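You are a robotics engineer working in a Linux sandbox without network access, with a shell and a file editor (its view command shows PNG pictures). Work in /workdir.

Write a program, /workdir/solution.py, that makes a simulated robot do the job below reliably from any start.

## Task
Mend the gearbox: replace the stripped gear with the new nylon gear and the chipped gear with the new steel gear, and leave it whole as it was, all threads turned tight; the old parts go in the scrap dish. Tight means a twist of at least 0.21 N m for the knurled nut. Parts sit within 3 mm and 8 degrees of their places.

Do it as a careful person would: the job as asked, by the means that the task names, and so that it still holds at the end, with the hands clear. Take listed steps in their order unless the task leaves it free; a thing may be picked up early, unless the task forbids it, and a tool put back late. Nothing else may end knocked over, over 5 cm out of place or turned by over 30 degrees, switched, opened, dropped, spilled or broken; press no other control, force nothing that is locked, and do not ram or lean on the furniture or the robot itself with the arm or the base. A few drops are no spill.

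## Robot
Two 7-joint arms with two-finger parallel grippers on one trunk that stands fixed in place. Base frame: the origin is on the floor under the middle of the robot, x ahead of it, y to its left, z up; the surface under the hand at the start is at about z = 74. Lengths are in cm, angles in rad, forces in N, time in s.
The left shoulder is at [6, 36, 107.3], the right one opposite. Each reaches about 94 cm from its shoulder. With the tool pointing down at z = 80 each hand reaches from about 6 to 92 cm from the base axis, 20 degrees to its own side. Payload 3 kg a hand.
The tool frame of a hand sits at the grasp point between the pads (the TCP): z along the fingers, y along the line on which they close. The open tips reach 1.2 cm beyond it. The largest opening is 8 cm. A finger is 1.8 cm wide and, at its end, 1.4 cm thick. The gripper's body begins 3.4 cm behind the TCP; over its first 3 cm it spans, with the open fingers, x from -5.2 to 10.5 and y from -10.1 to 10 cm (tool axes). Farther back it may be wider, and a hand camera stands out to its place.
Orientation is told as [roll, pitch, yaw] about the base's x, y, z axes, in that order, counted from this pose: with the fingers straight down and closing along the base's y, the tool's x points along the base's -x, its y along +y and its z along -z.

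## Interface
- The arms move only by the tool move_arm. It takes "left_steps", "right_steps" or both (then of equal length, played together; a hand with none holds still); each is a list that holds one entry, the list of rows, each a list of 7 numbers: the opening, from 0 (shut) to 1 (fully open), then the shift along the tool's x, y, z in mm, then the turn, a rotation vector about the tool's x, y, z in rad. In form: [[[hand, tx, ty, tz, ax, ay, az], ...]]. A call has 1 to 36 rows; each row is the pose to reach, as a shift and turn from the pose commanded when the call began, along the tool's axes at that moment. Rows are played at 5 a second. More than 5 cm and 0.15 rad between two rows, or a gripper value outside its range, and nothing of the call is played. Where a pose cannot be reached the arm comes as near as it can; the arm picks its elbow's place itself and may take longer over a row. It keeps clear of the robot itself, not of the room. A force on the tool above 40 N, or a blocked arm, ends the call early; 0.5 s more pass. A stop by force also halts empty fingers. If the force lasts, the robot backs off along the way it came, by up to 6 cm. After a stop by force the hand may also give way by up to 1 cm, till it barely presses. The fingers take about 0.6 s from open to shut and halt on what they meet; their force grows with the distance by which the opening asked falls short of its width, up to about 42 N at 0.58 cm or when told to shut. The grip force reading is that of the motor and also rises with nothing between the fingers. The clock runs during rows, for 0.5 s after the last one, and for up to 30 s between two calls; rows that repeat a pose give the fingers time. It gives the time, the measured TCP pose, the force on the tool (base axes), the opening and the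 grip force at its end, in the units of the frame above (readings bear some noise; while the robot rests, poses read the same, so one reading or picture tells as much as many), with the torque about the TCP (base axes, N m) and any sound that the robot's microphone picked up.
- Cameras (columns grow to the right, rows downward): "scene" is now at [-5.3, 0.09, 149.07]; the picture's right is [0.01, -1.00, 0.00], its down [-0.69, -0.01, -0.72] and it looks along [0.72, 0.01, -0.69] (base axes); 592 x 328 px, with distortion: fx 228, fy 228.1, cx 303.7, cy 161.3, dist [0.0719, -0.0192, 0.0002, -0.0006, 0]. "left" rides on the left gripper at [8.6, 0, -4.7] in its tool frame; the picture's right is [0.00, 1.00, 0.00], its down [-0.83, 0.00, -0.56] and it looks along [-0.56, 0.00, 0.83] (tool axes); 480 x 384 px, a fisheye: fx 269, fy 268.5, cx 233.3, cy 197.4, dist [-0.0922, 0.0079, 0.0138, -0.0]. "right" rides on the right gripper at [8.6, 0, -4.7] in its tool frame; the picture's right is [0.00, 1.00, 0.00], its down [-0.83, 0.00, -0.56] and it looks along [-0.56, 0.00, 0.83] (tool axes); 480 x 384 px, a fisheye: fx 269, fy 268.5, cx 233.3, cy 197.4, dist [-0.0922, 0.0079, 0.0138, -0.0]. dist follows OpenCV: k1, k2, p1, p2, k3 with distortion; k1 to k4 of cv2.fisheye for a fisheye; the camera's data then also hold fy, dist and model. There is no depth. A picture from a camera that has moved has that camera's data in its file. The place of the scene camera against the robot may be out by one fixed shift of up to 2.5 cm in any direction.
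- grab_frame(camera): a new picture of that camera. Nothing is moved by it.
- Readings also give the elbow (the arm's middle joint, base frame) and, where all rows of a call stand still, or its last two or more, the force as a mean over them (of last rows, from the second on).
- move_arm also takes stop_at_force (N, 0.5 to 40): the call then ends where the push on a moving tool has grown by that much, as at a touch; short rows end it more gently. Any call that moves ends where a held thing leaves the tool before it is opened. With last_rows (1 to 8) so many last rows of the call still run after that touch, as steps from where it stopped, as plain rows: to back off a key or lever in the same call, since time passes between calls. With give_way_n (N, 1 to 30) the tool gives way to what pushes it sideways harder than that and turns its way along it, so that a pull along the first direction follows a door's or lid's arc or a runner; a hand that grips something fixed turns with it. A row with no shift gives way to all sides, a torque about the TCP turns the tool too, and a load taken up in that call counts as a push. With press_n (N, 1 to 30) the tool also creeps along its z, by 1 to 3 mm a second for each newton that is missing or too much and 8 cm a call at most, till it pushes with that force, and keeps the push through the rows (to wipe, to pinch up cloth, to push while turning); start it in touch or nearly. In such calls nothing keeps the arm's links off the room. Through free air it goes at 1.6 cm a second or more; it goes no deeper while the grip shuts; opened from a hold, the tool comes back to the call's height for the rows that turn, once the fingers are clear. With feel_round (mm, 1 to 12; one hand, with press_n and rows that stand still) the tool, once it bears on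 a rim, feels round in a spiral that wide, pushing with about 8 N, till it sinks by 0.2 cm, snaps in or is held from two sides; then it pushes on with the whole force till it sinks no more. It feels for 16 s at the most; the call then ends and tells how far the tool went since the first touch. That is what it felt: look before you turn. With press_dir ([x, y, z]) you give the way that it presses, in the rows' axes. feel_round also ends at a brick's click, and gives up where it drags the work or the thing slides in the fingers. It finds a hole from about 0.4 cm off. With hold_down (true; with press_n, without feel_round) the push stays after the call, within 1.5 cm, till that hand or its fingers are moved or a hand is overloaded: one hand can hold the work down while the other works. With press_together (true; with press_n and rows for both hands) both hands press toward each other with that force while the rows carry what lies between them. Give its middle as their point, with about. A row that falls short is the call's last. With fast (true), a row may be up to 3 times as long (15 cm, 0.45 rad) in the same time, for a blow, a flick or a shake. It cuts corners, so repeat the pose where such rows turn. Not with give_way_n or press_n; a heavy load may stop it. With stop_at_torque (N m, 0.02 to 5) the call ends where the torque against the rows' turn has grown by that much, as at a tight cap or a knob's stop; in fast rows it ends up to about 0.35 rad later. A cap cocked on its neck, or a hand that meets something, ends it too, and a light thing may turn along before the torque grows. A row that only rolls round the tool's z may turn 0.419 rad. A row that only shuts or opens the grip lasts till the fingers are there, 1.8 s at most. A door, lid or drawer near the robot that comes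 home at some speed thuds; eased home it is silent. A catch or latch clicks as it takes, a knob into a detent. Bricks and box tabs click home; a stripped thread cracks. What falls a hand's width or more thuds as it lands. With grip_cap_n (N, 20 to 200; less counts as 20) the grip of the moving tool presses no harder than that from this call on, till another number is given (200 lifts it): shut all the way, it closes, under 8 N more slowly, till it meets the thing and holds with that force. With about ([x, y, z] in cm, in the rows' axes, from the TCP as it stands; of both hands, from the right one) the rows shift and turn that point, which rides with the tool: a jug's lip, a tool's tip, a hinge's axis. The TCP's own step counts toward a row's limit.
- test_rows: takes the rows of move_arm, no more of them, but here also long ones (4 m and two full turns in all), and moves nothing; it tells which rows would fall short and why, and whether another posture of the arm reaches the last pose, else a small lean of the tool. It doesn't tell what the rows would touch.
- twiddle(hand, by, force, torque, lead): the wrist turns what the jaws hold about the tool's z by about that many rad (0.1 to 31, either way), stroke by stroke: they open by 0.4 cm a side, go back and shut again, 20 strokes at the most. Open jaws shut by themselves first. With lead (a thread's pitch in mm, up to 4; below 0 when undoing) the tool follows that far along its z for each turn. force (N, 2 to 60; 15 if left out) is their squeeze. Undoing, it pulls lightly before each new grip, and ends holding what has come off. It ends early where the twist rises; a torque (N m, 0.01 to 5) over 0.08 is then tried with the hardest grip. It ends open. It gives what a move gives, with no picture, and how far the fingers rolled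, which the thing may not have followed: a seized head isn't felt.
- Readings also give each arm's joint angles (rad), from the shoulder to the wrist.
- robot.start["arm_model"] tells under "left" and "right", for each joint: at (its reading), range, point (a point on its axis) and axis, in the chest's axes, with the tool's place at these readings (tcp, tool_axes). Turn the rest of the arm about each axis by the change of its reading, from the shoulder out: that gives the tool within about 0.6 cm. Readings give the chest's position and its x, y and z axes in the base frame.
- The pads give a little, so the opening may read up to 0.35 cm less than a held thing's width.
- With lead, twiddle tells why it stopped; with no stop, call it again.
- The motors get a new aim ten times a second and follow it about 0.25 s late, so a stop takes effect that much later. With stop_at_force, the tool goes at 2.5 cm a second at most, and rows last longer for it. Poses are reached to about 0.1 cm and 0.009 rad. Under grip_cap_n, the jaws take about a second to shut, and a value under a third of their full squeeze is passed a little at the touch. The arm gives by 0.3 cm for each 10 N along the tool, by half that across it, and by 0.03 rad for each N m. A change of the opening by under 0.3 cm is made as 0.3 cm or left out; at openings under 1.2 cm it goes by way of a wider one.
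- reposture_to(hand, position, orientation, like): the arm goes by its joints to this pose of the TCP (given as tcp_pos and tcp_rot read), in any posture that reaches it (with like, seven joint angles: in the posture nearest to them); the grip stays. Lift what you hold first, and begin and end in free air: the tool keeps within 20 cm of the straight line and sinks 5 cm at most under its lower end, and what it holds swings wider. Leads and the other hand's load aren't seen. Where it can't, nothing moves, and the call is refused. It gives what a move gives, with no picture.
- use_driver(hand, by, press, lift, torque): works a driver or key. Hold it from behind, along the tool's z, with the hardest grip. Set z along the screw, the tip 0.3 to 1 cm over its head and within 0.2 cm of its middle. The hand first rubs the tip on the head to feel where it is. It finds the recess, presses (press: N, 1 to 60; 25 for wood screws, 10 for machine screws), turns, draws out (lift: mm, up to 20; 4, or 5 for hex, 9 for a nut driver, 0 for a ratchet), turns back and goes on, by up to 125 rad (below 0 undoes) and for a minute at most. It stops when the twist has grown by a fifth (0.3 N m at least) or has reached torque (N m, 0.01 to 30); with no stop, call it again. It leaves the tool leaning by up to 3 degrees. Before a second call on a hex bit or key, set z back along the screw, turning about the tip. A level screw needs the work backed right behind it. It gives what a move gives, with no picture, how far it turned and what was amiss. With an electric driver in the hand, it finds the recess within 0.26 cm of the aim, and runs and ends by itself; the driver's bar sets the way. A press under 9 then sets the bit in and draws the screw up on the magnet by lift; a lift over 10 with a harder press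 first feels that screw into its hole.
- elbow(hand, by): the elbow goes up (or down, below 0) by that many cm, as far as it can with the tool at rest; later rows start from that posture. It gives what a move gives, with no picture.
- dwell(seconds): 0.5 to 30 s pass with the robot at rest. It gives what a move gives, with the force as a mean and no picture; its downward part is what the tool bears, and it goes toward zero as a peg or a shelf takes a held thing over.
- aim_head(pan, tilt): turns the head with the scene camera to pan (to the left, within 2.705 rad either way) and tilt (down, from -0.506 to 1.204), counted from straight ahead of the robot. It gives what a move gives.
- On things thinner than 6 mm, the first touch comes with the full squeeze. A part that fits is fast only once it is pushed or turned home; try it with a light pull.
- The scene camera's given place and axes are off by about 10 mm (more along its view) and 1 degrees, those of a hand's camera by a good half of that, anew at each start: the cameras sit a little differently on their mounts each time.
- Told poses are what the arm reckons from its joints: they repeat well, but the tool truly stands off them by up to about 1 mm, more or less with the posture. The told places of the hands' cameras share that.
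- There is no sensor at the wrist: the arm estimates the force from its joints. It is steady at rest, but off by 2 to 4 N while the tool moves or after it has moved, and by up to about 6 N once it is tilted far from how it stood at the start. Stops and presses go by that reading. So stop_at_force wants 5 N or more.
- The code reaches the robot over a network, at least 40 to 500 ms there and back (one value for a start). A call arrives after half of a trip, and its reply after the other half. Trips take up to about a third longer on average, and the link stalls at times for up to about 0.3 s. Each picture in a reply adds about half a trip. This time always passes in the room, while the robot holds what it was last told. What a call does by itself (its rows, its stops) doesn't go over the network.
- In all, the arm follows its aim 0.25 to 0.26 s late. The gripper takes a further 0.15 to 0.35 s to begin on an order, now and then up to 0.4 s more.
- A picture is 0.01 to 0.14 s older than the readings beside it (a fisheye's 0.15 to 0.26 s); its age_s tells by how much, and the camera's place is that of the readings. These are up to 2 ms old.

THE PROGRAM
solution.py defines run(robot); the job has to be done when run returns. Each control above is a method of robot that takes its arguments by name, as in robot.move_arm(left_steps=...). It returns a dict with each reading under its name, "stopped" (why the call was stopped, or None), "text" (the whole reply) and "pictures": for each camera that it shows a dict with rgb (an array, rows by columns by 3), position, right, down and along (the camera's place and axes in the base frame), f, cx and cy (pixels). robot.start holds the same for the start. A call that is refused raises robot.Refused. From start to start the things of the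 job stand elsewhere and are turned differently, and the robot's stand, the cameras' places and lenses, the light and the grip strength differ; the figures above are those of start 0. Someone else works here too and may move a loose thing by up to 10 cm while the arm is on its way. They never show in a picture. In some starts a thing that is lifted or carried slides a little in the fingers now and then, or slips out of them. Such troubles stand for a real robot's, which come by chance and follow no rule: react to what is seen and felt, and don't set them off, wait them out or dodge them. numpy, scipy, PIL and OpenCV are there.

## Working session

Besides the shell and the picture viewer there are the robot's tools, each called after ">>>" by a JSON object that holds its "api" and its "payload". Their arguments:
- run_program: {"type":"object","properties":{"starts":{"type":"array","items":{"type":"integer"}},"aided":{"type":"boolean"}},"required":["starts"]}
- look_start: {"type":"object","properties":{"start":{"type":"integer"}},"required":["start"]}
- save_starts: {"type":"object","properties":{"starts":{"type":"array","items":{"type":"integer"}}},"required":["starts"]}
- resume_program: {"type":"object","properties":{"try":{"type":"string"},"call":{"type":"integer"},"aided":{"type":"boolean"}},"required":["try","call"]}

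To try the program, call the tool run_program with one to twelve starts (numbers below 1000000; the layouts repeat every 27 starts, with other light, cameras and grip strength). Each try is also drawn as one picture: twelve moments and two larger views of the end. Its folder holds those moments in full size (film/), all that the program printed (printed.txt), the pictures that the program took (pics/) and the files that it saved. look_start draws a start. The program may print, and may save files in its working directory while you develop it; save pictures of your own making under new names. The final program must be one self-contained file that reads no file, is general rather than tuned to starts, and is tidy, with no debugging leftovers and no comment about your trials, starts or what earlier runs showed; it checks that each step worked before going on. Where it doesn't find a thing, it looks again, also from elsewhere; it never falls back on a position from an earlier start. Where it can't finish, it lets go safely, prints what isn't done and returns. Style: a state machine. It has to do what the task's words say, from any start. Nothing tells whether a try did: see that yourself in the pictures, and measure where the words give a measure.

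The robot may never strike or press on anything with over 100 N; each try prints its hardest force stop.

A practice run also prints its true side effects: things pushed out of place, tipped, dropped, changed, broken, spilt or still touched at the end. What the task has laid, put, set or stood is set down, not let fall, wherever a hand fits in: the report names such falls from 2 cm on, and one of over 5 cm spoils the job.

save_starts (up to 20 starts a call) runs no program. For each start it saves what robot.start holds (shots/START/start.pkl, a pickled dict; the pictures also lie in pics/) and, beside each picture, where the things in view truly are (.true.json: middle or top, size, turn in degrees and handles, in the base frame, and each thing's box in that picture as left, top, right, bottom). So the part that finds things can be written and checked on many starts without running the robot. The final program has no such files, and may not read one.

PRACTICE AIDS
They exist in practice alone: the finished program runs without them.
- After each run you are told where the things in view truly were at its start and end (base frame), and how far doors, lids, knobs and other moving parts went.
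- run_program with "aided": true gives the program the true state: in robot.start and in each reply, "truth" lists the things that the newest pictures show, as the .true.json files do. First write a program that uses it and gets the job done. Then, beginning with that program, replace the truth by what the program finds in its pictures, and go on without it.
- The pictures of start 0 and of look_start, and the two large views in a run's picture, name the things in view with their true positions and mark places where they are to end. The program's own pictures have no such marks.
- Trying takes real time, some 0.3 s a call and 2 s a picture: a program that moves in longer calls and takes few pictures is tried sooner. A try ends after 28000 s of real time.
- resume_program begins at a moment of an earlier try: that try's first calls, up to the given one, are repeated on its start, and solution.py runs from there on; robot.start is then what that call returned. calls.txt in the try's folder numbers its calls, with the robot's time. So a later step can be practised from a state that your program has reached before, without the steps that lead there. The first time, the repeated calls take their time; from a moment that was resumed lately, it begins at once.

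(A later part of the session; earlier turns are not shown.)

```bash
cd /workdir && cat src/p5_job.py | sed -n 1,440p
```

```text
from p4_scene import *  #DEV

# ---------------------------------------------------------------- handling

EASY_STRETCH = 77.5
LOOK_HEIGHT = 10.0
YAWS = np.linspace(-WRIST_RANGE, WRIST_RANGE, 41)
# Far views: x, y (towards the hand's own side), z and yaw.
FAR_VIEWS = [(54, 22, 114, 0.0), (62, 4, 112, -0.4), (42, 26, 110, 0.3), (66, 26, 110, 0.0)]
# Views for calibrating a camera: height over the grip and turn off the bearing.
NEAR_VIEWS = [(13.0, 0.0), (9.0, 0.9), (9.0, -0.9), (4.5, 0.0)]
LEAST_SCORE = 0.4
# What a fallen part must score: to be looked at closely, to be believed among other things, and on the open table.
HINTING_SCORE = 0.45
CROWDED_SCORE = 0.51
OPEN_SCORE = 0.6
UPRIGHT_TILT = 0.25
# With the TCP LEANING_HOLD above the table, the hand can pitch from BACK_LEAN to SET_LEAN.
LEANING_HOLD = 1.7
BACK_LEAN = -0.43
SET_LEAN = 0.93
MOST_LEAN = 0.8
LEANING_HEIGHT = 6.5

# The hand's pose, the part's width between the pads and the pitch at which to set it down.
# The flaw grows with the tilt that the part is left with, and as the grip gets askew or shallow.
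Grip = namedtuple("Grip", "pose width lean flaw")


def grips_on(part):
    """Ways to grip a part as it lies: across one of its discs, or by a disc's faces at its edge."""
    grips = []
    spins = Rotation.from_euler("z", np.arange(24)[:, None] * math.pi / 12).as_matrix()
    for block in (block for block in part.shape.blocks if block.half_x == block.radius):
        middle = to_base(part.pose, [0.0, 0.0, (block.foot + block.top) / 2])
        across = product((0.0, -0.2, 0.2), np.arange(-24, 24) * math.pi / 24)
        ways = [(roll, pitch, 2 * block.radius, 0.0) for roll, pitch in across]
        ways += [(side * math.pi / 2, 0.0, block.top - block.foot, block.radius) for side in (-1, 1)]
        for roll, pitch, width, out in ways:
            turns = turn_of(part.pose) @ spins @ turn_of([0.0, 0.0, 0.0, roll, pitch, 0.0])
            lean = np.clip(pitch, BACK_LEAN, SET_LEAN)
            for turn in turns[turns[:, 2, 2] > math.cos(MOST_LEAN)]:
                angles = Rotation.from_matrix(turn).as_euler("xyz")
                for back in (0.3,) if out else (0.0, 0.4, 0.8, 1.1, 1.4):
                    flaw = abs(pitch - lean) + 2 * abs(roll) + 3 * max(0.0, back - 0.8)
                    grips.append(Grip(np.r_[middle + (out + back) * turn[:, 2], angles], width, lean, flaw))
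    return grips


class Handler:
    """Looks at things, picks them up and puts them down, with whichever hand reaches."""

    def __init__(self, robot, scene):
        self.scene = scene
        self.hands = [Hand(robot, "left"), Hand(robot, "right")]

    # -- moving about

    def travel(self, hand, aim):
        """Go to a pose, passing low over what lies between."""
        way = [hand.pose] + steps_between(hand.pose, aim, 2.5)
        blocks, skins = carried_blocks(hand), self.scene.skins()
        lowest = TABLE + 3.0 - min(block.foot for block in blocks) if hand.load else TABLE + 14.5
        heights = np.array([max(clear_height(blocks, pose, skins, 4.0) + 1.5, lowest) for pose in way])
        heights[[0, -1]] = np.maximum(heights[[0, -1]], [hand.pose[2], aim[2]])
        rows = np.arange(len(way))
        heights = (heights - 1.5 * np.abs(rows[:, None] - rows)).max(1)
        hand.follow([raised(pose, z - pose[2]) for pose, z in zip(way, heights)] + [aim])
        if aim[2] > TABLE + 15.0:
            hand.straighten_elbow()

    def go_home(self, hand):
        if np.abs(hand.pose - hand.home).max() > 1.0:
            self.travel(hand, hand.home)

    def use(self, hand):
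        """Get the other hand out of the way."""
        for other in self.hands:
            if other is not hand:
                self.go_home(other)
        return hand

    def nearest_hand(self, *poses):
        return min(self.hands, key=lambda hand: max(hand.stretch(pose) for pose in poses))

    def serves(self, hand, pose, slack=0.0):
        return hand.stretch(pose) <= max(EASY_STRETCH, self.nearest_hand(pose).stretch(pose)) + slack

    def viewpoint(self, hand, point, height, yaw):
        """A pose over a point, drawn back and raised as far as reach and other things ask."""
        pose = upright(*point[:2], point[2] + height, yaw)
        back = upright(*(hand.shoulder[:2] * [1.0, 0.7] - pose[:2]), 0.0)
        back /= np.linalg.norm(back)

        def cost(view):
            return (100.0 * max(0.0, 0.7 - hand.spare_reach(view)) + 5.0 * max(0.0, -1.0 - self.scene.leeway(view))
                    + apart(view, pose))

        view = min((pose + back * k for k in np.arange(0.0, 30.0, 0.5)), key=cost)
        view[2] = max(view[2], clear_height([BODY] + finger_blocks(FULL_OPENING), view, self.scene.skins(), 1.5) + 1.5)
        return view

    # -- looking

    def far_pictures(self, view):
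        """Pictures of the table from a far view and from home, by each empty hand."""
        x, y, z, yaw = view
        pictures = []
        for hand in self.hands:
            if not hand.load:
                for pose in (upright(x, y * hand.sign, z, yaw * hand.sign), hand.home):
                    self.travel(self.use(hand), pose)
                    pictures.append(hand.picture())
        return pictures

    def survey(self, things):
        """Look over the table from one place after another till the things are found."""
        missing = list(things)
        for view in FAR_VIEWS:
            pictures = self.far_pictures(view)
            missing = [thing for thing in missing if not self.scene.spot(thing, pictures, WORK_CENTRE, WORK_RADIUS)]
            if not missing:
                for picture in pictures:
                    self.scene.map_table(picture)
                return
        raise Setback("can't find the " + " and the ".join(thing.name for thing in missing))

    def grip_point(self, thing):
        """The point of a thing over which a hand hovers to look at it."""
        height = thing.hold if isinstance(thing, Part) else height_of(thing.shape)
        return raised(thing.pose, height)

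    def clear_picture(self, hand):
        picture = hand.picture()
        if hand.load:
            self.measure_grip(hand, picture)
            picture.hide(hand.load.shape, hand.load.pose, border=5)
        return picture

    def view(self, hand, thing, height, yaw=None):
        """A picture from above a thing."""
        yaw = hand.bearing(thing.pose) if yaw is None else yaw
        self.travel(hand, self.viewpoint(hand, self.grip_point(thing), height, yaw))
        return self.clear_picture(hand)

    def look_at(self, hand, thing, yaw=None, height=LOOK_HEIGHT):
        """Find a thing's exact place from close above it; gives the picture."""
        for _ in range(4):
            before = thing.pose
            picture = self.view(hand, thing, height, yaw)
            if not self.scene.track(thing, picture):
                self.look_round(hand, thing)
            elif not hand.load and not hand.calibrated_on & {thing, self.scene.case} and (
                    thing is self.scene.case or not hand.calibrated_on):
                self.calibrate_on(hand, thing)
            elif apart(before, thing.pose) < 1.5:
                return picture
            if not self.serves(hand, thing.pose, slack=1.5) and thing is not self.scene.dish:
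                raise Setback(f"the {thing.name} has moved out of reach")
        raise Setback(f"can't get a steady look at the {thing.name}")

    def look_round(self, hand, thing):
        """Look for a thing that isn't where it was, first from higher up."""
        for forward, turn in ((5.0, 0.0), (0.0, 0.8), (0.0, -0.8)):
            point = upright(*thing.pose[:2], TABLE) + upright(forward, 0.0, 0.0)
            self.travel(hand, self.viewpoint(hand, point, 30.0, hand.bearing(point) + turn))
            if self.scene.spot(thing, [self.clear_picture(hand)], thing.pose, 22.0):
                return
        self.survey([thing])
        self.use(hand)

    def keen_hand(self, point):
        """A hand that reaches a point, with its camera calibrated and its fingers out of the view."""
        able = [hand for hand in self.hands if self.serves(hand, point)]
        hand = self.use(min(able, key=lambda hand: (not hand.calibrated_on, hand.stretch(point))))
        hand.opening = FULL_OPENING
        if not hand.calibrated_on:
            standing = [thing for thing in self.scene.known() if thing.base is None and not thing.astray]
            self.look_at(hand, min(standing, key=lambda thing: hand.stretch(thing.pose)))
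        return hand

    def views_of(self, point, height):
        """Pictures of a point from three sides."""
        pictures = []
        for turn in (0.0, 0.9, -0.9):
            hand = self.keen_hand(point)
            self.travel(hand, self.viewpoint(hand, point, height, hand.bearing(point) + turn))
            pictures.append(hand.picture())
        return pictures

    def find_astray(self, part):
        """See where and how a part has come to lie: on its pin, nearby, on another thing or farther off."""
        scene = self.scene
        last = upright(*part.pose[:2], TABLE)
        pictures = self.views_of(last, 20.0)
        near = apart(last, scene.case.pose) < 15.0
        rise = scene.rise_on_pin(part, pictures, part.entry - part.seat[2]) if near else None
        if rise is not None:
            part.rest_on(scene.case, compose(scene.case.pose, raised(part.seat, rise)))
        elif not (self.follow_up(part, pictures, last, 16.0) or self.examine(part, last, 9.0)
                  or self.follow_up(part, self.views_of(last, 34.0) + self.far_pictures(FAR_VIEWS[0]), last, 50.0)):
            raise Setback(f"can't find the {part.name}")

    def follow_up(self, part, pictures, centre, reach):
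        """Examine each place where the pictures hint at a part. Tells whether it was found."""
        points = []
        for picture in pictures:
            points += [point for point in self.scene.sightings(part, picture, centre, reach)
                       if all(apart(point, other) > 3.0 for other in points)]
        points.sort(key=lambda point: apart(point, centre))
        return any(self.examine(part, point, 0.0 if is_round(part.shape) else 5.0) for point in points[:5])

    def examine(self, part, point, reach):
        """Look for a part that lies in any way within reach of a point, at last closely. Tells whether it is there."""
        scene = self.scene
        shape, steepest = (all_round(part.shape), math.pi) if is_round(part.shape) else (BOSS, math.pi / 3)

        def fit(point, reach, pictures, hints=()):
            height = 0.0 if is_round(part.shape) else BOSS.blocks[0].foot
            points = [raised(perch, height) for perch in scene.perches(part, point, reach)]
            return fit_lying(shape, part.tone, points, pictures, steepest, hints)

        hints = []
        if reach:
            score, pose = fit(point, reach, self.views_of(point, 20.0))
            if score < HINTING_SCORE:
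                return False
            point, hints = to_base(pose, hub_of(shape)), [pose]
        pictures = self.views_of(point, 15.0 if shape is BOSS else 11.5)
        score, pose = fit(point, 0.0, pictures, hints)
        hub = to_base(pose, hub_of(shape))
        among_things = apart(scene.skins(but=[part]), hub).min() < 1.0
        if score < (CROWDED_SCORE if among_things else OPEN_SCORE) or scene.room_from_walls(hub) < 0.0:
            return False
        if shape is BOSS:
            pose = compose(pose, upright(0, 0, 0, part.pose[5] - pose[5]))
        seat, floor = compose(scene.case.pose, part.seat), scene.floor_at(part, hub)
        part.rest_on(scene.dish if scene.in_dish(hub) else None, pose)
        if tilt_of(pose) < UPRIGHT_TILT and apart(pose, seat) < 0.5 and pose[2] > seat[2] - 0.5:
            part.rest_on(scene.case, raised(seat, pose[2] - seat[2]))
        elif tilt_of(pose) < UPRIGHT_TILT and abs(pose[2] - floor) < 0.7:
            part.rest_on(part.base, upright(*pose[:2], floor, pose[5]))
            return is_round(part.shape) or scene.spot(part, pictures, pose, 5.0)
        return True

    def calibrate_on(self, hand, thing):
        """Learn how a camera sits on its mount by looking at a thing from several sides."""
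        pictures = []
        for height, turn in NEAR_VIEWS:
            self.travel(hand, self.viewpoint(hand, self.grip_point(thing), height, hand.bearing(thing.pose) + turn))
            pictures.append(hand.picture())
        mount = hand.camera.mount
        pose = calibrate(thing.shape, thing.pose, pictures)
        if min(support(thing.shape, pose, picture) for picture in pictures) < LEAST_SUPPORT:
            hand.camera.mount = mount
            return
        thing.rest_on(thing.base, upright(*pose[:2], thing.pose[2], pose[5]))
        hand.calibrated_on.add(thing)

    def measure_grip(self, hand, picture):
        """Notice if the load has slid down between the fingers."""
        part = hand.load
        rise, score = best_rise(part.shape, raised(part.pose, hand.sighting_error), picture, -1.5, 0.8)
        if abs(rise) > 0.17 and score > LEAST_SCORE:
            part.place = raised(part.place, rise)

    # -- choosing how and where

    def choose_yaw(self, hand, part, pose, base):
        """The yaw at which a hand best gets at a part that is, or is to be, at a pose."""
        scene = self.scene
        skins = scene.skins(but=[part])
        blocks = [BODY] + finger_blocks(part.width + FINGER_ROOM)

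        def cost(yaw):
            grasp = upright(*pose[:2], pose[2] + part.hold, yaw)
            total = abs(yaw - hand.bearing(pose)) + 0.5 * max(0.0, 3.0 - scene.leeway(grasp))
            across = abs(wrap(yaw - scene.case.pose[5]))
            if part is scene.cover:
                total += 3.0 * abs(math.cos(yaw - pose[5])) + 10.0 * (abs(
                    wrap(yaw + scene.case.pose[5] - pose[5] - hand.bearing(scene.case.pose))) > WRIST_RANGE - 0.1)
            elif base is scene.case and part is not scene.nut:
                # Only at these angles do the finger links and the palm pass the stud and the other gear.
                total += 100.0 * (abs(across - math.pi / 4) > 0.15 and across < 2.4)
            if base is not scene.case:
                total += sum(weight * (clear_height(blocks, grasp, skins, margin) > grasp[2] - 0.3)
                             for margin, weight in ((0.0, 100.0), (0.5, 3.0), (1.5, 1.0)))
                total += 1000.0 * self.cramped(part, grasp)
            return total

        return min(hand.bearing(pose) + YAWS, key=cost)

    def cramped(self, part, grasp):
        """Whether a hand at a part would run into other things."""
        blocks = BODY_PIECES + finger_blocks(part.width + FINGER_ROOM)
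        return fouls(blocks, grasp, self.scene.skins(but=[part]), 0.2)

    def grasp_of(self, hand, part):
        return upright(*self.grip_point(part)[:3], self.choose_yaw(hand, part, part.pose, part.base))

    def stands_free(self, part):
        """Whether a part stands upright on the table or in the dish, with room for any hand that reaches it."""
        return tilt_of(part.pose) < UPRIGHT_TILT and part.pose[2] < TABLE + 1.0 and not any(
            self.cramped(part, self.grasp_of(hand, part)) for hand in self.hands if self.serves(hand, part.pose))

    def free_spot(self, part, hands, towards=None, room=None, within=True):
        """A place on the table for a part, near to it and in easy reach of the hands."""
        scene = self.scene
        block = part.shape.blocks[0]
        radius = math.hypot(block.half_x, block.half_y)
        room = room or 9.0 + 0.4 * radius
        free = scene.room_on_table(but=[part])
        cost = apart(scene.grid, part.pose) + 8.0 * np.maximum(0.0, room - free) + 1000.0 * (free < radius + 1.5)
        cost += 100.0 * np.logical_not(within)
        if towards is not None:
            cost += apart(scene.grid, towards)
        for hand in self.hands:
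            if hand in hands:
                stretch = apart(scene.grid, hand.shoulder)
                cost += 8.0 * (np.maximum(0.0, stretch - 68.0) + np.maximum(0.0, 38.0 - stretch))
            if hands != [hand]:
                cost += 8.0 * np.maximum(0.0, 30.0 - apart(scene.grid, hand.home))
        for other in scene.known(but=[part]):
            if other.base is None and other is not scene.dish:
                cost += 8.0 * np.maximum(0.0, 13.0 - apart(scene.grid, other.pose))
        centre = upright(*scene.grid.reshape(-1, 2)[cost.argmin()], TABLE, part.pose[5])
        return compose(centre, upright(-block.x, -block.y, 0.0))

    def dish_spot(self, hand, part):
        """A place on the dish's floor that is clear of its walls and of what lies in it."""
        dish = self.scene.dish
        grid = at_height(square_grid((0, 0), 8.0, 0.25).reshape(-1, 2), DISH.floor)
        room = -plan_distance(DISH.blocks[0], grid) - 0.3
        others = [other for other in self.scene.known(but=[part]) if other.base is dish]
        for other in others:
            room = np.minimum(room, apart(grid, other.place) - other.shape.blocks[0].radius)
        points = to_base(dish.pose, grid)
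        merit = 10.0 * np.minimum(room - part.shape.blocks[0].radius, 1.1) - 0.05 * apart(points, hand.shoulder)
        if not others:
            merit += np.abs(grid[:, 1]) - np.abs(grid[:, 0])
        return upright(*points[merit.argmax()])

    # -- picking and placing

    def reach_for(self, hand, part):
        """Bring the open fingers round a part."""
        scene = self.scene
        landmark = scene.case if part.base is scene.case else part
        hand.opening = FULL_OPENING
        self.look_at(hand, landmark, self.choose_yaw(hand, part, part.pose, part.base))
        grasp = self.grasp_of(hand, part)
        if hand.spare_reach(grasp) < 0.0:
            raise Setback(f"the {part.name} is out of reach")
        if landmark is part and self.cramped(part, grasp):
            part.astray = True
            raise Setback(f"the {part.name} stands too close to other things")
        hand.opening = part.width + FINGER_ROOM
        self.travel(hand, raised(grasp, 4.0))
        hand.settle(raised(grasp, height_of(part.shape) - part.hold + 2.0))
        self.close_in(hand, part, grasp)

    def close_in(self, hand, part, grasp):
        if hand.probe(grasp, force=8) > 0.35:
            part.astray = True
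            raise Setback(f"something is in the way at the {part.name}")

    def pick(self, hand, part):
        self.reach_for(hand, part)
        hand.grip(part, part.width)
        self.lift(hand, part)

    def lift(self, hand, part):
        """Draw a part that the fingers hold straight up, off its pin if it is on one."""
        on_pin = part.base is self.scene.case
        hand.take(part)
        part.place[1] = 0.0
        rise, _ = best_rise(part.shape, part.pose, hand.picture(), -1.5, 0.5)
        hand.sighting_error = rise if abs(rise) < 0.3 else 0.0
        self.draw_off(hand, on_pin)

    def draw_off(self, hand, on_pin=True):
        part = hand.load
        rise = max(1.5, on_pin * (TABLE + part.entry + 0.5 - part.pose[2]))
        if hand.probe(raised(hand.pose, rise), force=25) > 0.8:
            raise Setback(f"the {part.name} is stuck")

    def set_down(self, hand, pose, base):
        """Stand the load on the table or in the dish."""
        part = hand.load
        yaw = self.carrying_yaw(hand, pose, base)
        self.travel(hand, hand.pose_for(raised(pose, 3.0), yaw))
        self.measure_grip(hand, hand.picture())
        hand.settle(hand.pose_for(raised(pose, 1.0), yaw))
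        hand.probe(hand.pose_for(raised(pose, -1.0), yaw), force=6)
        if part.pose[2] > pose[2] + 0.8:
            raise Setback(f"something is in the way under the {part.name}")
        hand.release(base, upright(*part.pose[:2], pose[2], part.pose[5]))

    def carrying_yaw(self, hand, pose, base):
        if is_round(hand.load.shape):
            return self.choose_yaw(hand, hand.load, pose, base)
        bearing = hand.bearing(pose)
        return bearing + wrap(pose[5] - hand.load.place[5] - bearing)

    def thread_on(self, hand):
        """Slide the load down its pin; tells how far it stays above its seat."""
        part, case = hand.load, self.scene.case
        yaw = self.carrying_yaw(hand, compose(case.pose, part.seat), case)
        self.look_at(hand, case, yaw, height=STUD.top + 2.5 - part.place[2] - height_of(case.shape))
        seat = compose(case.pose, part.seat)
        yaw = self.carrying_yaw(hand, seat, case)
        self.travel(hand, hand.pose_for(raised(seat, STUD.top + 1.5 - part.seat[2]), yaw))
        hand.settle(hand.pose_for(raised(seat, part.entry + 0.6 - part.seat[2]), yaw))
        for attempt in range(4):
            proud = part.pose[2] - seat[2]
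            if attempt == 0:
                hand.probe(raised(hand.pose, -proud - 0.8), force=7)
            elif part.pose[2] > TABLE + part.entry - 0.3:
                hand.feel_down()
            else:
                hand.wiggle_down(0.05 if part is self.scene.cover else 0.15, 8 * attempt)
            if part.pose[2] - seat[2] < part.rest + 0.2:
                break
        return part.pose[2] - seat[2] - part.rest

    def rescue(self, part):
        """Carry a fallen part to a free spot, turning it as far towards upright as the hand can lean."""
        hand = self.keen_hand(part.pose)
        grip = self.choose_grip(hand, part)
        hand.opening = min(grip.width + FINGER_ROOM + 0.3, FULL_OPENING)
        before = compose(grip.pose, upright(0.0, 0.0, 3.0))
        before[3:] = grip.pose[3:]
        above = self.lean_over(hand, before)
        self.close_in(hand, part, before)
        self.close_in(hand, part, grip.pose)
        hand.grip(part, grip.width)
        hand.take(part)
        if hand.probe(raised(hand.pose, above[2] - hand.pose[2]), force=20) > 0.8:
            raise Setback(f"the {part.name} is stuck")
        hand.follow([upright(*hand.pose[:3], hand.pose[5])])
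```

```bash
cd /workdir && cat src/p5_job.py | sed -n 440,780p
```

```text
        hand.follow([upright(*hand.pose[:3], hand.pose[5])])
        above = self.lean_over(hand, self.choose_leaning_spot(hand, grip.lean))
        hand.let_go()
        hand.follow([above, upright(*above[:3], above[5])])

    def leaning_room(self, pose):
        """A pose raised so far that the hand is free to lean there."""
        skins = self.scene.skins()
        return raised(pose, skins[apart(skins, pose) < 13.0, 2].max(initial=pose[2]) + LEANING_HEIGHT - pose[2])

    def lean_over(self, hand, pose):
        """Go above a leaning pose and lean there; gives the pose reached."""
        above = self.leaning_room(pose)
        self.travel(hand, upright(*above[:3], above[5]))
        hand.straighten_elbow()
        hand.settle(above)
        return above

    def can_lean(self, hand, pose):
        above = self.leaning_room(pose)
        return hand.reaches([upright(*above[:3], above[5]), above, raised(pose, -1.0)])

    def choose_grip(self, hand, part):
        """The grip on a fallen part that has room and turns it farthest towards upright."""
        scene = self.scene
        own, others = to_base(part.pose, skin_of(part.shape)), scene.skins(but=[part])
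        bearing = hand.bearing(part.pose)
        grips = grips_on(part)
        for grip in grips:
            grip.pose[5] = bearing + wrap(grip.pose[5] - bearing)

        def cost(grip):
            lean = tilt_of(grip.pose)
            return (grip.flaw + 0.1 * abs(grip.pose[5] - bearing) + 0.3 * lean + 3.0 * max(0.0, lean + BACK_LEAN)
                    + 0.5 * abs(grip.pose[3]) + 0.2 * grip.pose[2] + 0.5 * max(0.0, 3.0 - scene.leeway(grip.pose)))

        def has_room(grip, margin):
            blocks = BODY_PIECES + finger_blocks(grip.width + 0.7) + finger_blocks(grip.width + FINGER_ROOM + 0.3)
            return (not fouls(blocks, grip.pose, others, margin) and not fouls(blocks, grip.pose, own, 0.25)
                    and to_base(grip.pose, np.vstack([hull_of(block) for block in blocks]))[:, 2].min()
                    > TABLE + 0.3 * margin)

        grips = sorted((grip for grip in grips if abs(grip.pose[5] - bearing) < WRIST_LIMIT), key=cost)
        for margin, grip in product((0.5, 0.1, -0.2), grips):
            if has_room(grip, margin) and self.can_lean(hand, grip.pose):
                return grip
        raise Setback(f"can't get a grip on the {part.name} as it lies")

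    def choose_leaning_spot(self, hand, lean):
        """Where to set the load down leaning: on the hand's own side, with the elbow swung away from walls."""
        x, y = np.moveaxis(self.scene.grid, -1, 0)
        spot = self.free_spot(hand.load, [hand], room=16.0, within=(x > 45.0) & (abs(hand.sign * y - 16.0) < 16.0))
        spot[2] = TABLE + LEANING_HOLD
        blocks, skins = [BODY] + finger_blocks(hand.gap + FINGER_ROOM), self.scene.skins()
        bearing = hand.bearing(spot)
        self.travel(hand, self.leaning_room(upright(*spot[:3], bearing - hand.sign * 0.8)))

        def cost(pose):
            regrasp = np.r_[pose[:4], BACK_LEAN, pose[5]]
            return (abs(abs(pose[5] - bearing) - 1.2) + 100.0 * fouls(blocks, pose, skins, 2.0)
                    + 10.0 * fouls(blocks, regrasp, skins, 1.0))

        poses = [np.array([*spot[:3], 0.0, lean, bearing - hand.sign * turn])
                 for turn in np.linspace(0.0, WRIST_LIMIT, 12)]
        return next((pose for pose in sorted(poses, key=cost) if self.can_lean(hand, pose)),
                    upright(*spot[:3], bearing))

    def fetch(self, part, base):
        """Pick a part up and give the hand that holds it, or pass it on over the table and give None."""
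        scene = self.scene
        goal = base.pose if base else part.pose
        hand = part.base if isinstance(part.base, Hand) else None
        if hand is None:
            able = [hand for hand in self.hands if self.serves(hand, part.pose) and self.serves(hand, goal)]
            hand = self.use(min(able or self.hands, key=lambda hand: max(
                hand.stretch(part.pose), hand.stretch(goal) * bool(able))))
            if able and base is scene.case:
                self.look_at(hand, base)
            self.pick(hand, part)
        if base is None or self.serves(hand, goal, slack=1.5):
            return hand
        self.set_down(hand, self.free_spot(part, self.hands, goal), None)
        return None


# ---------------------------------------------------------------- the job

STROKE = 2.9
LEAD = 0.03  # cm for each rad: a little more than the thread's, to keep the nut on it
THREAD_STROKES = 13
MOST_STROKES = 20
TURNING_HOLD = 2.05  # the TCP's height over the nut's seat: the pads cover the nut all along its thread
STOP_TORQUE = 0.33
TIGHT_TORQUE = 0.26
SEAT_TOLERANCE = 0.45
MOST_RESCUES = 7
MOST_SETBACKS = 6


class State(Enum):
    SURVEY = auto()
    REMOVE_NUT = auto()
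    REMOVE_COVER = auto()
    SCRAP_CHIPPED_GEAR = auto()
    SCRAP_STRIPPED_GEAR = auto()
    FIT_NYLON_GEAR = auto()
    FIT_STEEL_GEAR = auto()
    FIT_COVER = auto()
    START_NUT = auto()
    TIGHTEN_NUT = auto()
    CHECK_SCRAP = auto()
    DONE = auto()


class Job:
    """The state machine. Each state's method does its step, checks it and gives the next state."""

    def __init__(self, robot):
        self.scene = Scene()
        self.handler = Handler(robot, self.scene)

    def run(self):
        state, setbacks = State.SURVEY, Counter()
        while state is not State.DONE and setbacks[state] < MOST_SETBACKS:
            try:
                self.recover()
                state = getattr(self, state.name.lower())()
            except Setback as setback:
                print(f"{state.name}: {setback}")
                setbacks[state] += 1
        self.finish()
        if state is State.DONE:
            print("The gearbox is mended.")
        else:
            print("Not done:", ", ".join(step.name for step in State if state.value <= step.value < State.DONE.value))

    def recover(self):
        """After a setback, free the fingers, find what has gone astray and stand it up."""
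        scene, handler = self.scene, self.handler
        for hand in handler.hands:
            if hand.load and hand.load.astray:
                hand.let_go()
            elif not hand.load and not hand.opening:
                hand.back_off()
        for part in scene.parts:
            for _ in range(MOST_RESCUES):
                if part.astray:
                    handler.find_astray(part)
                    scrapped = part.base is scene.dish and part in (scene.chipped, scene.stripped)
                    part.astray = not (part.base is scene.case or scrapped or handler.stands_free(part))
                if not part.astray:
                    break
                handler.rescue(part)
            else:
                raise Setback(f"the {part.name} won't stand")

    def finish(self):
        """Set down whatever is held and take the hands clear."""
        for hand in sorted(self.handler.hands, key=lambda hand: hand.pose[2]):
            for attempt in range(4):
                try:
                    if hand.load and attempt < 2:
                        self.park(hand)
                    elif hand.load:
                        hand.let_go()
                    elif not hand.opening:
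                        hand.back_off()
                    self.handler.go_home(hand)
                    break
                except Setback as setback:
                    print(f"clearing up: {setback}")

    def park(self, hand):
        self.handler.set_down(hand, self.handler.free_spot(hand.load, [hand]), None)

    def survey(self):
        scene = self.scene
        self.handler.survey([scene.case, scene.dish, scene.steel, scene.nylon])
        return State.REMOVE_NUT

    def wind_round_nut(self, hand, yaw):
        """Open the fingers that are round the nut and wind the wrist to a yaw."""
        nut = self.scene.nut
        hand.set_opening(nut.width + FINGER_ROOM)
        hand.roll_to(yaw)
        hand.settle(upright(*nut.pose[:2], TABLE + nut.seat[2] + TURNING_HOLD, yaw))

    def grip_nut(self, hand, yaw):
        self.wind_round_nut(hand, yaw)
        hand.grip(self.scene.nut, self.scene.nut.width)

    def turn_nut(self, hand, yaw, **options):
        """Turn the gripped nut, following its thread. Tells why it was stopped, or None."""
        angle = yaw - hand.pose[5]
        return hand.play(steps_between(hand.pose, hand.pose + upright(0, 0, LEAD * angle, angle)), **options)

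    def twist_readings(self, hand):
        """The torque after each of some small tightening steps."""
        readings = []
        for _ in range(16):
            self.turn_nut(hand, hand.pose[5] - 0.06)
            readings.append(hand.twist)
        return readings

    def twist_on_nut(self, hand):
        """The twist that the nut takes, against the readings of the same steps with open fingers.

        Single readings scatter, and on a tight nut the twist drops each time the pads slip
        over a knurl, so the upper quartile is taken.
        """
        yaw = hand.bearing(self.scene.nut.pose) + 0.5
        self.wind_round_nut(hand, yaw)
        idle = np.median(self.twist_readings(hand))
        self.grip_nut(hand, yaw)
        return np.percentile(self.twist_readings(hand), 75) - idle

    def remove_nut(self):
        scene, nut = self.scene, self.scene.nut
        if nut.base is scene.case:
            hand = self.handler.use(self.handler.nearest_hand(nut.pose))
            self.handler.reach_for(hand, nut)
            bearing = hand.bearing(nut.pose)
            for _ in range(MOST_STROKES):
                self.grip_nut(hand, bearing - STROKE / 2)
                self.turn_nut(hand, bearing + STROKE / 2)
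                height = hand.pose[2]
                if hand.probe(raised(hand.pose, 0.7), force=8) < 0.35:
                    break
            else:
                raise Setback("the nut doesn't come off")
            nut.place = raised(nut.seat, nut.rest + hand.pose[2] - height)
            self.handler.lift(hand, nut)
        if isinstance(nut.base, Hand):
            self.park(nut.base)
        return State.REMOVE_COVER

    def remove_cover(self):
        cover = self.scene.cover
        if cover.base is not None:
            self.park(self.handler.fetch(cover, None))
        return State.SCRAP_CHIPPED_GEAR

    def scrap(self, gear):
        handler, dish = self.handler, self.scene.dish
        while gear.base is not dish:
            hand = handler.fetch(gear, dish)
            if hand:
                handler.look_at(hand, dish, height=14.0)
                handler.set_down(hand, handler.dish_spot(hand, gear), dish)
                if not self.scene.track(dish, handler.view(hand, dish, 14.0)) or not self.lies_in_dish(hand, gear):
                    raise Setback(f"the {gear.name} isn't in the dish")

    def lies_in_dish(self, hand, gear):
        """Check by looking that a gear is where it was put."""
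        gear.astray = not self.scene.spot(gear, [self.handler.view(hand, gear, LOOK_HEIGHT)], gear.pose, 10.0)
        return not gear.astray and gear.base is self.scene.dish

    def scrap_chipped_gear(self):
        self.scrap(self.scene.chipped)
        return State.SCRAP_STRIPPED_GEAR

    def scrap_stripped_gear(self):
        self.scrap(self.scene.stripped)
        return State.FIT_NYLON_GEAR

    def fit(self, part):
        case = self.scene.case
        while part.base is not case or part.place[2] > part.seat[2] + part.rest + SEAT_TOLERANCE:
            hand = self.handler.fetch(part, case)
            if hand:
                proud = self.handler.thread_on(hand)
                if abs(proud) > SEAT_TOLERANCE:
                    self.handler.draw_off(hand)
                    self.park(hand)
                    part.astray = True
                    raise Setback(f"the {part.name} stopped {proud:+.1f} cm off its seat")
                hand.release(case, compose(case.pose, raised(part.seat, part.rest)))
                if not self.sits(hand, part, part.rest + 0.3):
                    part.astray = True
                    raise Setback(f"the {part.name} isn't seen on its seat")

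    def sits(self, hand, part, highest):
        """Check by looking that a part is on its pin, no higher than that above its seat."""
        for turn in (0.0, 0.8, -0.8):
            picture = self.handler.look_at(hand, self.scene.case, hand.bearing(self.scene.case.pose) + turn)
            rise = self.scene.rise_on_pin(part, [picture], part.rest + 1.0)
            if rise is not None and rise < highest:
                return True
        return False

    def fit_nylon_gear(self):
        self.fit(self.scene.nylon)
        return State.FIT_STEEL_GEAR

    def fit_steel_gear(self):
        self.fit(self.scene.steel)
        return State.FIT_COVER

    def fit_cover(self):
        self.fit(self.scene.cover)
        return State.START_NUT

    def start_nut(self):
        self.fit(self.scene.nut)
        return State.TIGHTEN_NUT

    def tighten_nut(self):
        nut = self.scene.nut
        if nut.base is not self.scene.case:
            return State.START_NUT
        hand = self.handler.use(self.handler.nearest_hand(nut.pose))
        self.handler.reach_for(hand, nut)
        bearing = hand.bearing(nut.pose)
        for stroke in range(MOST_STROKES):
            self.grip_nut(hand, bearing + STROKE / 2)
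            stopped = self.turn_nut(hand, bearing - STROKE / 2, stop_at_torque=STOP_TORQUE)
            twist = self.twist_on_nut(hand) if stopped or stroke >= THREAD_STROKES else 0.0
            if twist > TIGHT_TORQUE:
                break
        else:
            raise Setback("the nut doesn't get tight")
        hand.back_off()
        nut.place = nut.seat
        if not self.sits(hand, nut, 0.12):
            raise Setback("the nut isn't down on the cover")
        print(f"The nut has taken a twist of {twist:.2f} N m.")
        return State.CHECK_SCRAP

    def check_scrap(self):
        scene, handler = self.scene, self.handler
        hand = handler.use(handler.nearest_hand(scene.dish.pose))
        handler.look_at(hand, scene.dish)
        for gear in (scene.chipped, scene.stripped):
            if not self.lies_in_dish(hand, gear):
                self.recover()
                self.scrap(gear)
        return State.DONE


def run(robot):
    Job(robot).run()
```

```bash
cd /workdir && cat src/p3_hand.py src/p4_scene.py
```

```text
from p2_vision import *  #DEV

# ---------------------------------------------------------------- things

class Setback(Exception):
    """A step didn't go as meant; it may be tried again."""


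class Thing:
    """Something in the room: where it was last seen and what carries it."""

    def __init__(self, name, shape, colour):
        self.name = name
        self.own_shape = shape
        self.colour = colour
        self.base = None  # the case, the dish or a hand; None on the table
        self.place = None  # the pose in the base's axes; None while it is missing
        self.astray = False  # it has slipped, toppled or wasn't where it should be, and hasn't been put right

    @property
    def shape(self):
        return self.own_shape

    @property
    def pose(self):
        return self.place if self.base is None else compose(self.base.pose, self.place)

    def rest_on(self, base, pose):
        self.base = base
        self.place = pose if base is None else compose(invert(base.pose), pose)


class Part(Thing):
    """A piece of the gearbox.

    Its colour tells it from the table, its tone from the case too. It is gripped hold above
    its foot, where it is width wide. seat is its place in the case, and it meets its pin with
    its foot entry above the table. Slid down the pin, it comes to a stop rest above its seat.
    """

    def __init__(self, name, shape, tone, hold, width, seat, entry, rest=0.0):
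        super().__init__(name, shape, colour=tone.split()[-1])
        self.tone = tone
        self.hold = hold
        self.width = width
        self.seat = seat
        self.entry = entry
        self.rest = rest


# ---------------------------------------------------------------- hands

ROW_SHIFT = 3.0
ROW_TURN = 0.125
ROW_ROLL = 0.4
ROWS_PER_CALL = 24
FULL_OPENING = 8.0
FINGER_ROOM = 1.3
ARM_LENGTH = 71.8  # shoulder to wrist, stretched
WRIST_OFFSET = np.array([8.8, 20.7])  # from the TCP back and up to the wrist, fingers down
WRIST_RANGE = 1.75  # how far the yaw is turned off the bearing as a rule
WRIST_LIMIT = 2.2
ELBOW_SWAY = 7.0
# The gripper's body as one block, and as palm, front, camera, bracket and wrist.
BODY = Block(-2.65, 0.0, 7.85, 10.1, 3.0, 3.4, 6.4)
BODY_PIECES = [Block(0.0, 0.0, 2.1, 10.2, 0.5, 3.3, 10.4), Block(4.0, 0.0, 1.2, 1.8, 0.3, 4.3, 10.4),
               Block(-8.75, 0.0, 1.75, 1.7, 0.3, 3.4, 10.4), Block(-5.0, 0.0, 3.0, 1.7, 0.3, 6.5, 10.4),
               disc(4.6, 10.4, 20.0)]


def steps_between(start, end, shift=ROW_SHIFT):
    """Poses on the straight way from start to end, one for each row."""
    change = end - start
    count = math.ceil(max(np.linalg.norm(change[:3]) / shift, np.linalg.norm(change[3:]) / ROW_TURN, 1))
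    return [start + change * (k + 1) / count for k in range(count)]


def finger_blocks(gap):
    """The room that the fingers take up."""
    pieces = [(0.75, 0.75, -1.2), (1.6, 1.0, 0.3), (2.8, 1.8, 1.8)]
    return [Block(0.0, side * (gap / 2 + out), 1.0, half, 0.2, foot, BODY.foot)
            for side in (-1, 1) for out, half, foot in pieces]


class Hand:
    """One arm with its gripper and camera. Its yaw is counted on past a half turn, as the wrist is wound."""

    def __init__(self, robot, side):
        self.robot = robot
        self.side = side
        self.sign = 1 if side == "left" else -1
        self.shoulder = np.array([6.0, 36.0 * self.sign, 107.3])
        self.home = upright(35.0, 31.0 * self.sign, 104.0)
        self.camera = Camera()
        self.calibrated_on = set()
        self.load = None
        self.load_width = 0.0
        self.sighting_error = 0.0  # how much too high the camera sees the load
        self.opening = FULL_OPENING
        self._read(robot.start)

    def _read(self, reply):
        joints = reply[self.side + "_joint angles"]
        wound = self.sign * (joints[6] - joints[0] - joints[2])
        self.pose = np.r_[reply[self.side + "_tcp_pos"], reply[self.side + "_tcp_rot"]]
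        self.pose[5] = wound + wrap(self.pose[5] - wound)
        self.gap = reply[self.side + "_finger_gap"]
        self.twist = reply[self.side + "_ft_torque"][2]
        self.elbow = np.array(reply[self.side + "_elbow"])

    def _call(self, control, **arguments):
        try:
            reply = control(**arguments)
        except self.robot.Refused as refusal:
            raise Setback(f"the {self.side} arm refused a call: {refusal}") from None
        self._read(reply)
        return reply

    def stretch(self, pose):
        return float(apart(pose, self.shoulder))

    def bearing(self, pose):
        return math.atan2(pose[1] - self.shoulder[1], pose[0] - self.shoulder[0])

    def spare_reach(self, pose):
        x, y, z = to_local(pose, self.shoulder)
        return ARM_LENGTH - math.hypot(math.hypot(x, y) - WRIST_OFFSET[0], z - WRIST_OFFSET[1])

    def straighten_elbow(self):
        """The elbow drifts sideways as the arm works; bring it back up, away from walls."""
        bearing = self.bearing(self.pose)
        if abs(to_local(upright(*self.shoulder, bearing), self.elbow)[1]) > ELBOW_SWAY:
            self._call(self.robot.elbow, hand=self.side, by=15)

    def pose_for(self, part_pose, yaw):
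        """The hand's pose, at about that yaw, that puts its load at part_pose."""
        if is_round(self.load.shape):
            part_pose = upright(*part_pose[:3], yaw + self.load.place[5])
        pose = compose(part_pose, invert(self.load.place))
        pose[5] = yaw + wrap(pose[5] - yaw)
        return pose

    def _step_to(self, pose):
        """The shift (mm) and turn to a pose, along and about the tool's axes."""
        axes = turn_of(self.pose) @ FINGERS_DOWN
        turn = Rotation.from_matrix(axes.T @ turn_of(pose) @ FINGERS_DOWN)
        return [*(10 * (pose[:3] - self.pose[:3]) @ axes), *turn.as_rotvec()]

    def _rows(self, steps):
        rows = [[float(value) for value in (self.opening / FULL_OPENING, *step)] for step in steps]
        return {self.side + "_steps": [rows]}

    def reaches(self, waypoints):
        """Whether the arm could go through waypoints that lie within a half turn."""
        poses = [pose for start, end in zip([self.pose] + waypoints, waypoints)
                 for pose in np.linspace(start, end, 5)[1:]]
        try:
            return "every row is in reach" in self.robot.test_rows(**self._rows(map(self._step_to, poses)))["text"]
        except self.robot.Refused:
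            return False

    def play(self, poses, **options):
        """Go through poses, one to a row. Tells why it was stopped, or None."""
        for first in range(0, len(poses), ROWS_PER_CALL):
            stopped = self._move(map(self._step_to, poses[first:first + ROWS_PER_CALL]), **options)
            if stopped:
                return stopped
        return None

    def _move(self, steps, **options):
        stopped = self._call(self.robot.move_arm, **self._rows(steps), **options)["stopped"]
        part = self.load
        if part and stopped and "left the tool" in stopped:
            self._call(self.robot.move_arm, **self._rows([np.zeros(6)] * 5))  # let the fingers finish shutting
        if part and self.gap < 0.4 * self.load_width:
            part.rest_on(None, upright(*part.pose[:2], TABLE, part.pose[5]))
            part.astray = True
            self.load = None
            raise Setback(f"the {part.name} slipped out of the fingers")
        return stopped

    def roll_to(self, yaw):
        """Turn quickly about the tool's own axis."""
        angle = self.pose[5] - yaw
        angles = np.linspace(0.0, angle, math.ceil(abs(angle) / ROW_ROLL) + 1)
        self._move([[0, 0, 0, 0, 0, angle] for angle in angles])

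    def follow(self, waypoints, shift=ROW_SHIFT):
        """Move through free air, straight from each waypoint to the next."""
        poses = [self.pose]
        for waypoint in waypoints:
            if np.abs(waypoint - poses[-1]).max() > 0.001:
                poses += steps_between(poses[-1], waypoint, shift)
        stopped = self.play(poses[1:] + poses[-1:])
        error = self.pose - poses[-1]
        if stopped or np.linalg.norm(error[:3]) > 1.0 or np.abs(error[3:]).max() > 0.1:
            raise Setback(f"the {self.side} hand didn't get to its aim: {stopped or 'out of reach'}")

    def settle(self, pose):
        """Go to a pose nearby and correct what the arm falls short."""
        for _ in range(3):
            self.follow([pose], shift=1.5)
            if apart(self.pose, pose) < 0.09:
                break

    def probe(self, pose, force):
        """Move slowly to a pose, or till the push grows by a force. Tells how far short it ended."""
        way = pose[:3] - self.pose[:3]
        self.play(steps_between(self.pose, pose, 0.3), stop_at_force=force)
        return float((pose[:3] - self.pose[:3]) @ way / max(np.linalg.norm(way), 1e-6))

    def feel_down(self):
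        """Press the load down, feeling round for its pin."""
        self.play([self.pose] * 3, press_n=8, feel_round=4)

    def wiggle_down(self, angle, force):
        """Press the load down, turning it to and fro."""
        swing = angle * np.sin(np.linspace(0.0, 2 * math.pi, 21))
        self.play([self.pose + upright(0, 0, 0, turn) for turn in swing], press_n=force)

    def set_opening(self, opening):
        self.opening = opening
        self.play([self.pose] * 3)

    def grip(self, part, width):
        """Shut the fingers on a part, and check that they hold it."""
        self.set_opening(0.0)
        if abs(self.gap - width) > 0.3 + 0.05 * width:
            part.astray = True
            raise Setback(f"the fingers missed the {part.name}")

    def take(self, part):
        self.load, self.load_width = part, self.gap
        part.rest_on(self, part.pose)

    def release(self, base, pose):
        """Let go of the load where it stands."""
        self.load.rest_on(base, pose)
        self.load = None
        self.back_off()

    def let_go(self):
        """Lower the load straight down till it touches, and leave it there."""
        part = self.load
        self.probe(raised(self.pose, TABLE + 1.0 - self.pose[2]), force=6)
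        part.astray = True
        self.release(None, upright(*part.pose[:2], TABLE, part.pose[5]))

    def back_off(self):
        """Open the fingers a little and draw them up."""
        self.set_opening(self.gap + FINGER_ROOM)
        self.follow([raised(self.pose, 4.0)])

    def picture(self):
        data = self.robot.grab_frame(camera=self.side)["pictures"][self.side]
        return Picture(data, self.camera, self.pose, self.gap)
from p3_hand import *  #DEV

# ---------------------------------------------------------------- the table and what is on it

WORK_CENTRE = np.array([62.0, 0.0])
WORK_RADIUS = 60.0
FRONT_EDGE = 34.0  # nearer than this, what isn't table is floor
SURE_SUPPORT = 0.65
LEAST_SUPPORT = 0.5
LEAST_PIN_BACKING = 0.22
LEAST_COVER_BACKING = 0.4  # the open case has much the same outline


class Case(Thing):
    """The gear case, whose looks depend on what is fitted to it."""

    def __init__(self, cover, nut):
        super().__init__("gear case", OPEN_CASE, "grey or greasy")
        self.cover = cover
        self.nut = nut

    @property
    def shape(self):
        if self.cover.base is not self:
            return self.own_shape
        return closed_case(*(round(part.place[2], 1) for part in (self.cover, self.nut) if part.base is self))


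class Scene:
    """All that is known about the things and the free table between them."""

    def __init__(self):
        cluster = dict(hold=3.1, width=2.15, seat=upright(POST.x, POST.y, 3.0), entry=POST.top)
        wheel = dict(hold=3.25, width=2.15, seat=upright(0, 0, 4.7), entry=STUD.top)
        self.nut = Part("knurled nut", NUT, "deep gold", 1.5, 2.9, upright(0, 0, 9.8), STUD.top, rest=0.7)
        self.cover = Part("cover", COVER, "grey", 4.9, 3.55, upright(0, 0, 4.6), STUD.top)
        self.chipped = Part("chipped gear", WHEEL, "dark grey", **wheel)
        self.stripped = Part("stripped gear", CLUSTER, "deep gold", **cluster)
        self.nylon = Part("nylon gear", CLUSTER, "pale grey", **cluster)
        self.steel = Part("steel gear", WHEEL, "grey", **wheel)
        self.case = Case(self.cover, self.nut)
        self.dish = Thing("scrap dish", DISH, "blue")
        for part in (self.nut, self.cover, self.chipped, self.stripped):
            part.base, part.place = self.case, part.seat
        self.parts = [self.steel, self.nylon, self.cover, self.nut, self.chipped, self.stripped]
        self.things = [self.case, self.dish] + self.parts
        self.grid = square_grid(WORK_CENTRE, 80.0, 1.0)
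        self.bare = np.zeros(self.grid.shape[:2], bool)
        self.covered = np.zeros(self.grid.shape[:2], bool)

    def known(self, but=()):
        """The things whose places are known and that are in no hand."""
        return [thing for thing in self.things
                if thing not in but and not isinstance(thing.base, Hand) and thing.place is not None
                and (thing.base is None or thing.base.place is not None)]

    def skins(self, but=()):
        points = [to_base(thing.pose, skin_of(thing.shape)) for thing in self.known(but)]
        return np.vstack(points + [np.zeros((1, 3))])

    # -- finding things

    def spot(self, thing, pictures, centre, reach):
        """Look for a thing that stands on the table or in the dish. Tells whether it was found."""
        slack = 0.0 if pictures[0].camera.mount.any() else 1.0
        if is_round(thing.shape):
            yaws = [0.0]
        elif thing.place is None:
            yaws = np.arange(-24, 24) * math.pi / 24
        else:
            yaws = np.arange(-10, 11) * math.pi / 24 + thing.pose[5]
        best, best_merit = None, 0.0
        for picture in pictures:
            for score, guess in patches(thing.shape, thing.colour, picture, centre, reach, yaws):
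                if score < (0.6 if is_round(thing.shape) else 0.4) or self._taken(thing, guess):
                    continue
                guess[2] = self.floor_at(thing, guess)
                pose = fit_standing(thing.shape, guess, picture, 1.3, slack)
                backing = support(thing.shape, pose, picture)
                if backing > LEAST_SUPPORT and backing * score ** 2 > best_merit:
                    best, best_merit = upright(*pose[:2], guess[2], pose[5]), backing * score ** 2
        if best is not None:
            thing.rest_on(self.dish if best[2] > TABLE else None, best)
        return best is not None

    def track(self, thing, picture):
        """Bring a thing's place up to date from a close picture. Tells whether it was found."""
        slack = 0.0 if picture.camera.mount.any() else 1.0
        pose = fit_standing(thing.shape, thing.pose, picture, 1.0 + slack, slack)
        if support(thing.shape, pose, picture) > (LEAST_SUPPORT if apart(pose, thing.pose) < 0.4 else SURE_SUPPORT):
            thing.rest_on(thing.base, upright(*pose[:2], thing.pose[2], pose[5]))
            return True
        return self.spot(thing, [picture], thing.pose, 14.0)

    def rise_on_pin(self, part, pictures, highest):
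        """How far above its seat pictures show a part on its pin, or None if they don't."""
        seat = compose(self.case.pose, part.seat)

        def backing(rise):
            pose = raised(seat, rise)
            return np.mean([edge_score(part.shape, pose, picture)
                            * colour_share(part.shape, part.tone, pose, picture) ** 2 for picture in pictures])

        rise = max(np.arange(-0.15, highest, 0.05), key=backing)
        return rise if backing(rise) > (LEAST_COVER_BACKING if part is self.cover else LEAST_PIN_BACKING) else None

    def sightings(self, part, picture, centre, reach):
        """Points on the table where a picture shows a patch of the part's colour that is no other thing."""
        others = [hull for thing in self.known(but=[part]) for hull in hulls_of(thing.shape, thing.pose)]
        strange = picture.colours[part.colour] * picture.valid * (1 - picture.silhouette(others, border=4))
        seen = sample(strange, picture.project(at_height(self.grid, TABLE + 1.2)))
        size = part.shape.blocks[0].half_y
        inner, outer = (cv2.GaussianBlur(seen, (0, 0), spread * size) for spread in (0.55, 1.6))
        scores = (inner - outer) * (apart(self.grid, centre) < reach) * self.over_table(self.grid)
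        return [point for score, point in peaks(scores[None], self.grid, [0.0], 2.0 * size) if score > 0.2]

    def perches(self, part, centre, reach):
        """Points within reach of a centre on which a part could lie: on the table or on other things."""
        skins = self.skins(but=[part])
        grid = square_grid(centre, reach, 4.4)
        points = []
        for point in grid[(apart(grid, centre) <= reach) & (self.over_table(grid) | (apart(grid, centre) < 1.0))]:
            highest = skins[apart(skins, point) < part.shape.blocks[0].half_y, 2].max(initial=TABLE)
            points += [upright(*point, z) for z in np.arange(TABLE, highest + 1.0, 2.2)]
        return points

    def _taken(self, thing, pose):
        """Whether a pose lies within another thing of the same colour."""
        others = [other for other in self.known(but=[thing]) if thing.colour in other.colour]
        return any(plan_distance(block, point) < 0 and point[2] < block.top
                   for other in others for point in [to_local(other.pose, pose[:3])]
                   for block in other.shape.blocks + other.shape.bulk)

    def in_dish(self, point):
        return self.dish.place is not None and plan_distance(DISH.blocks[0], to_local(self.dish.pose, point[:3])) < -1.0

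    def floor_at(self, thing, pose):
        return TABLE + DISH.floor * (isinstance(thing, Part) and self.in_dish(pose))

    # -- free room

    def map_table(self, picture):
        """Note where a picture shows bare table, and where things that aren't the job's."""
        pixels = picture.project(at_height(self.grid, TABLE))
        own = picture.silhouette([to_base(thing.pose, skin_of(thing.shape)) for thing in self.known()], border=8)
        self.bare |= sample(picture.colours["wood"] * picture.valid, pixels) > 0.8
        self.covered |= sample(picture.colours["grey"] * picture.valid * (1 - own), pixels) > 0.8
        self.covered &= self.grid[..., 0] > FRONT_EDGE

    def _distance_from(self, blocked, points):
        """How far points lie from the blocked cells of the grid; below 0 within them."""
        free, blocked = (cv2.distanceTransform(mask.astype(np.uint8), cv2.DIST_L2, 5) for mask in (~blocked, blocked))
        return sample(free - blocked, (points[..., :2] - self.grid[0, 0])[..., ::-1])

    def room_from_walls(self, points):
        """How far points lie from walls and other tall things, and from what these hide, seen from above."""
        return self._distance_from(tidied(self.covered & ~self.bare, gaps=9), points)

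    def over_table(self, points):
        """Whether points lie over the table's top, and not in or behind anything tall."""
        return (self._distance_from(tidied(self.bare, gaps=19), points) < 0.0) & (self.room_from_walls(points) > 1.0)

    def leeway(self, pose):
        """How far a gripper's body stays from tall things."""
        return float(self.room_from_walls(to_base(pose, hull_of(BODY))).min())

    def room_on_table(self, but):
        """For each grid point, the distance to the nearest thing or edge of the table."""
        blocked = ~self.bare
        cells = np.rint(self.skins(but)[:, :2] - self.grid[0, 0]).astype(int).clip(0, len(blocked) - 1)
        blocked[cells[:, 0], cells[:, 1]] = True
        return self._distance_from(blocked, self.grid)


def tidied(mask, gaps):
    """A mask without its specks, and with gaps up to that many cells wide filled."""
    mask = cv2.morphologyEx(mask.astype(np.uint8), cv2.MORPH_OPEN, np.ones((5, 5)))
    return cv2.morphologyEx(mask, cv2.MORPH_CLOSE, np.ones((gaps, gaps))) > 0


def clear_height(blocks, pose, skins, margin):
    """The least z at which blocks that ride with an upright pose pass over all the skins."""
    local = to_local(upright(*pose[:2], 0.0, pose[5]), skins)
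    return max(local[plan_distance(block, local) < margin, 2].max(initial=TABLE) - block.foot for block in blocks)


def fouls(blocks, pose, skins, margin):
    """Whether blocks that ride with any pose, or what lies behind them, come within a margin of the skins."""
    local = to_local(pose, skins)
    return any(((plan_distance(block, local) < margin) & (local[:, 2] > block.foot - margin)).any() for block in blocks)


def carried_blocks(hand):
    """The room that a hand takes up with its load."""
    blocks = [BODY] + finger_blocks(max(hand.gap, hand.opening))
    if hand.load:
        points = to_base(hand.load.place, skin_of(hand.load.shape))
        blocks.append(disc(np.linalg.norm(points[:, :2], axis=1).max(), points[:, 2].min(), 0.0))
    return blocks
```

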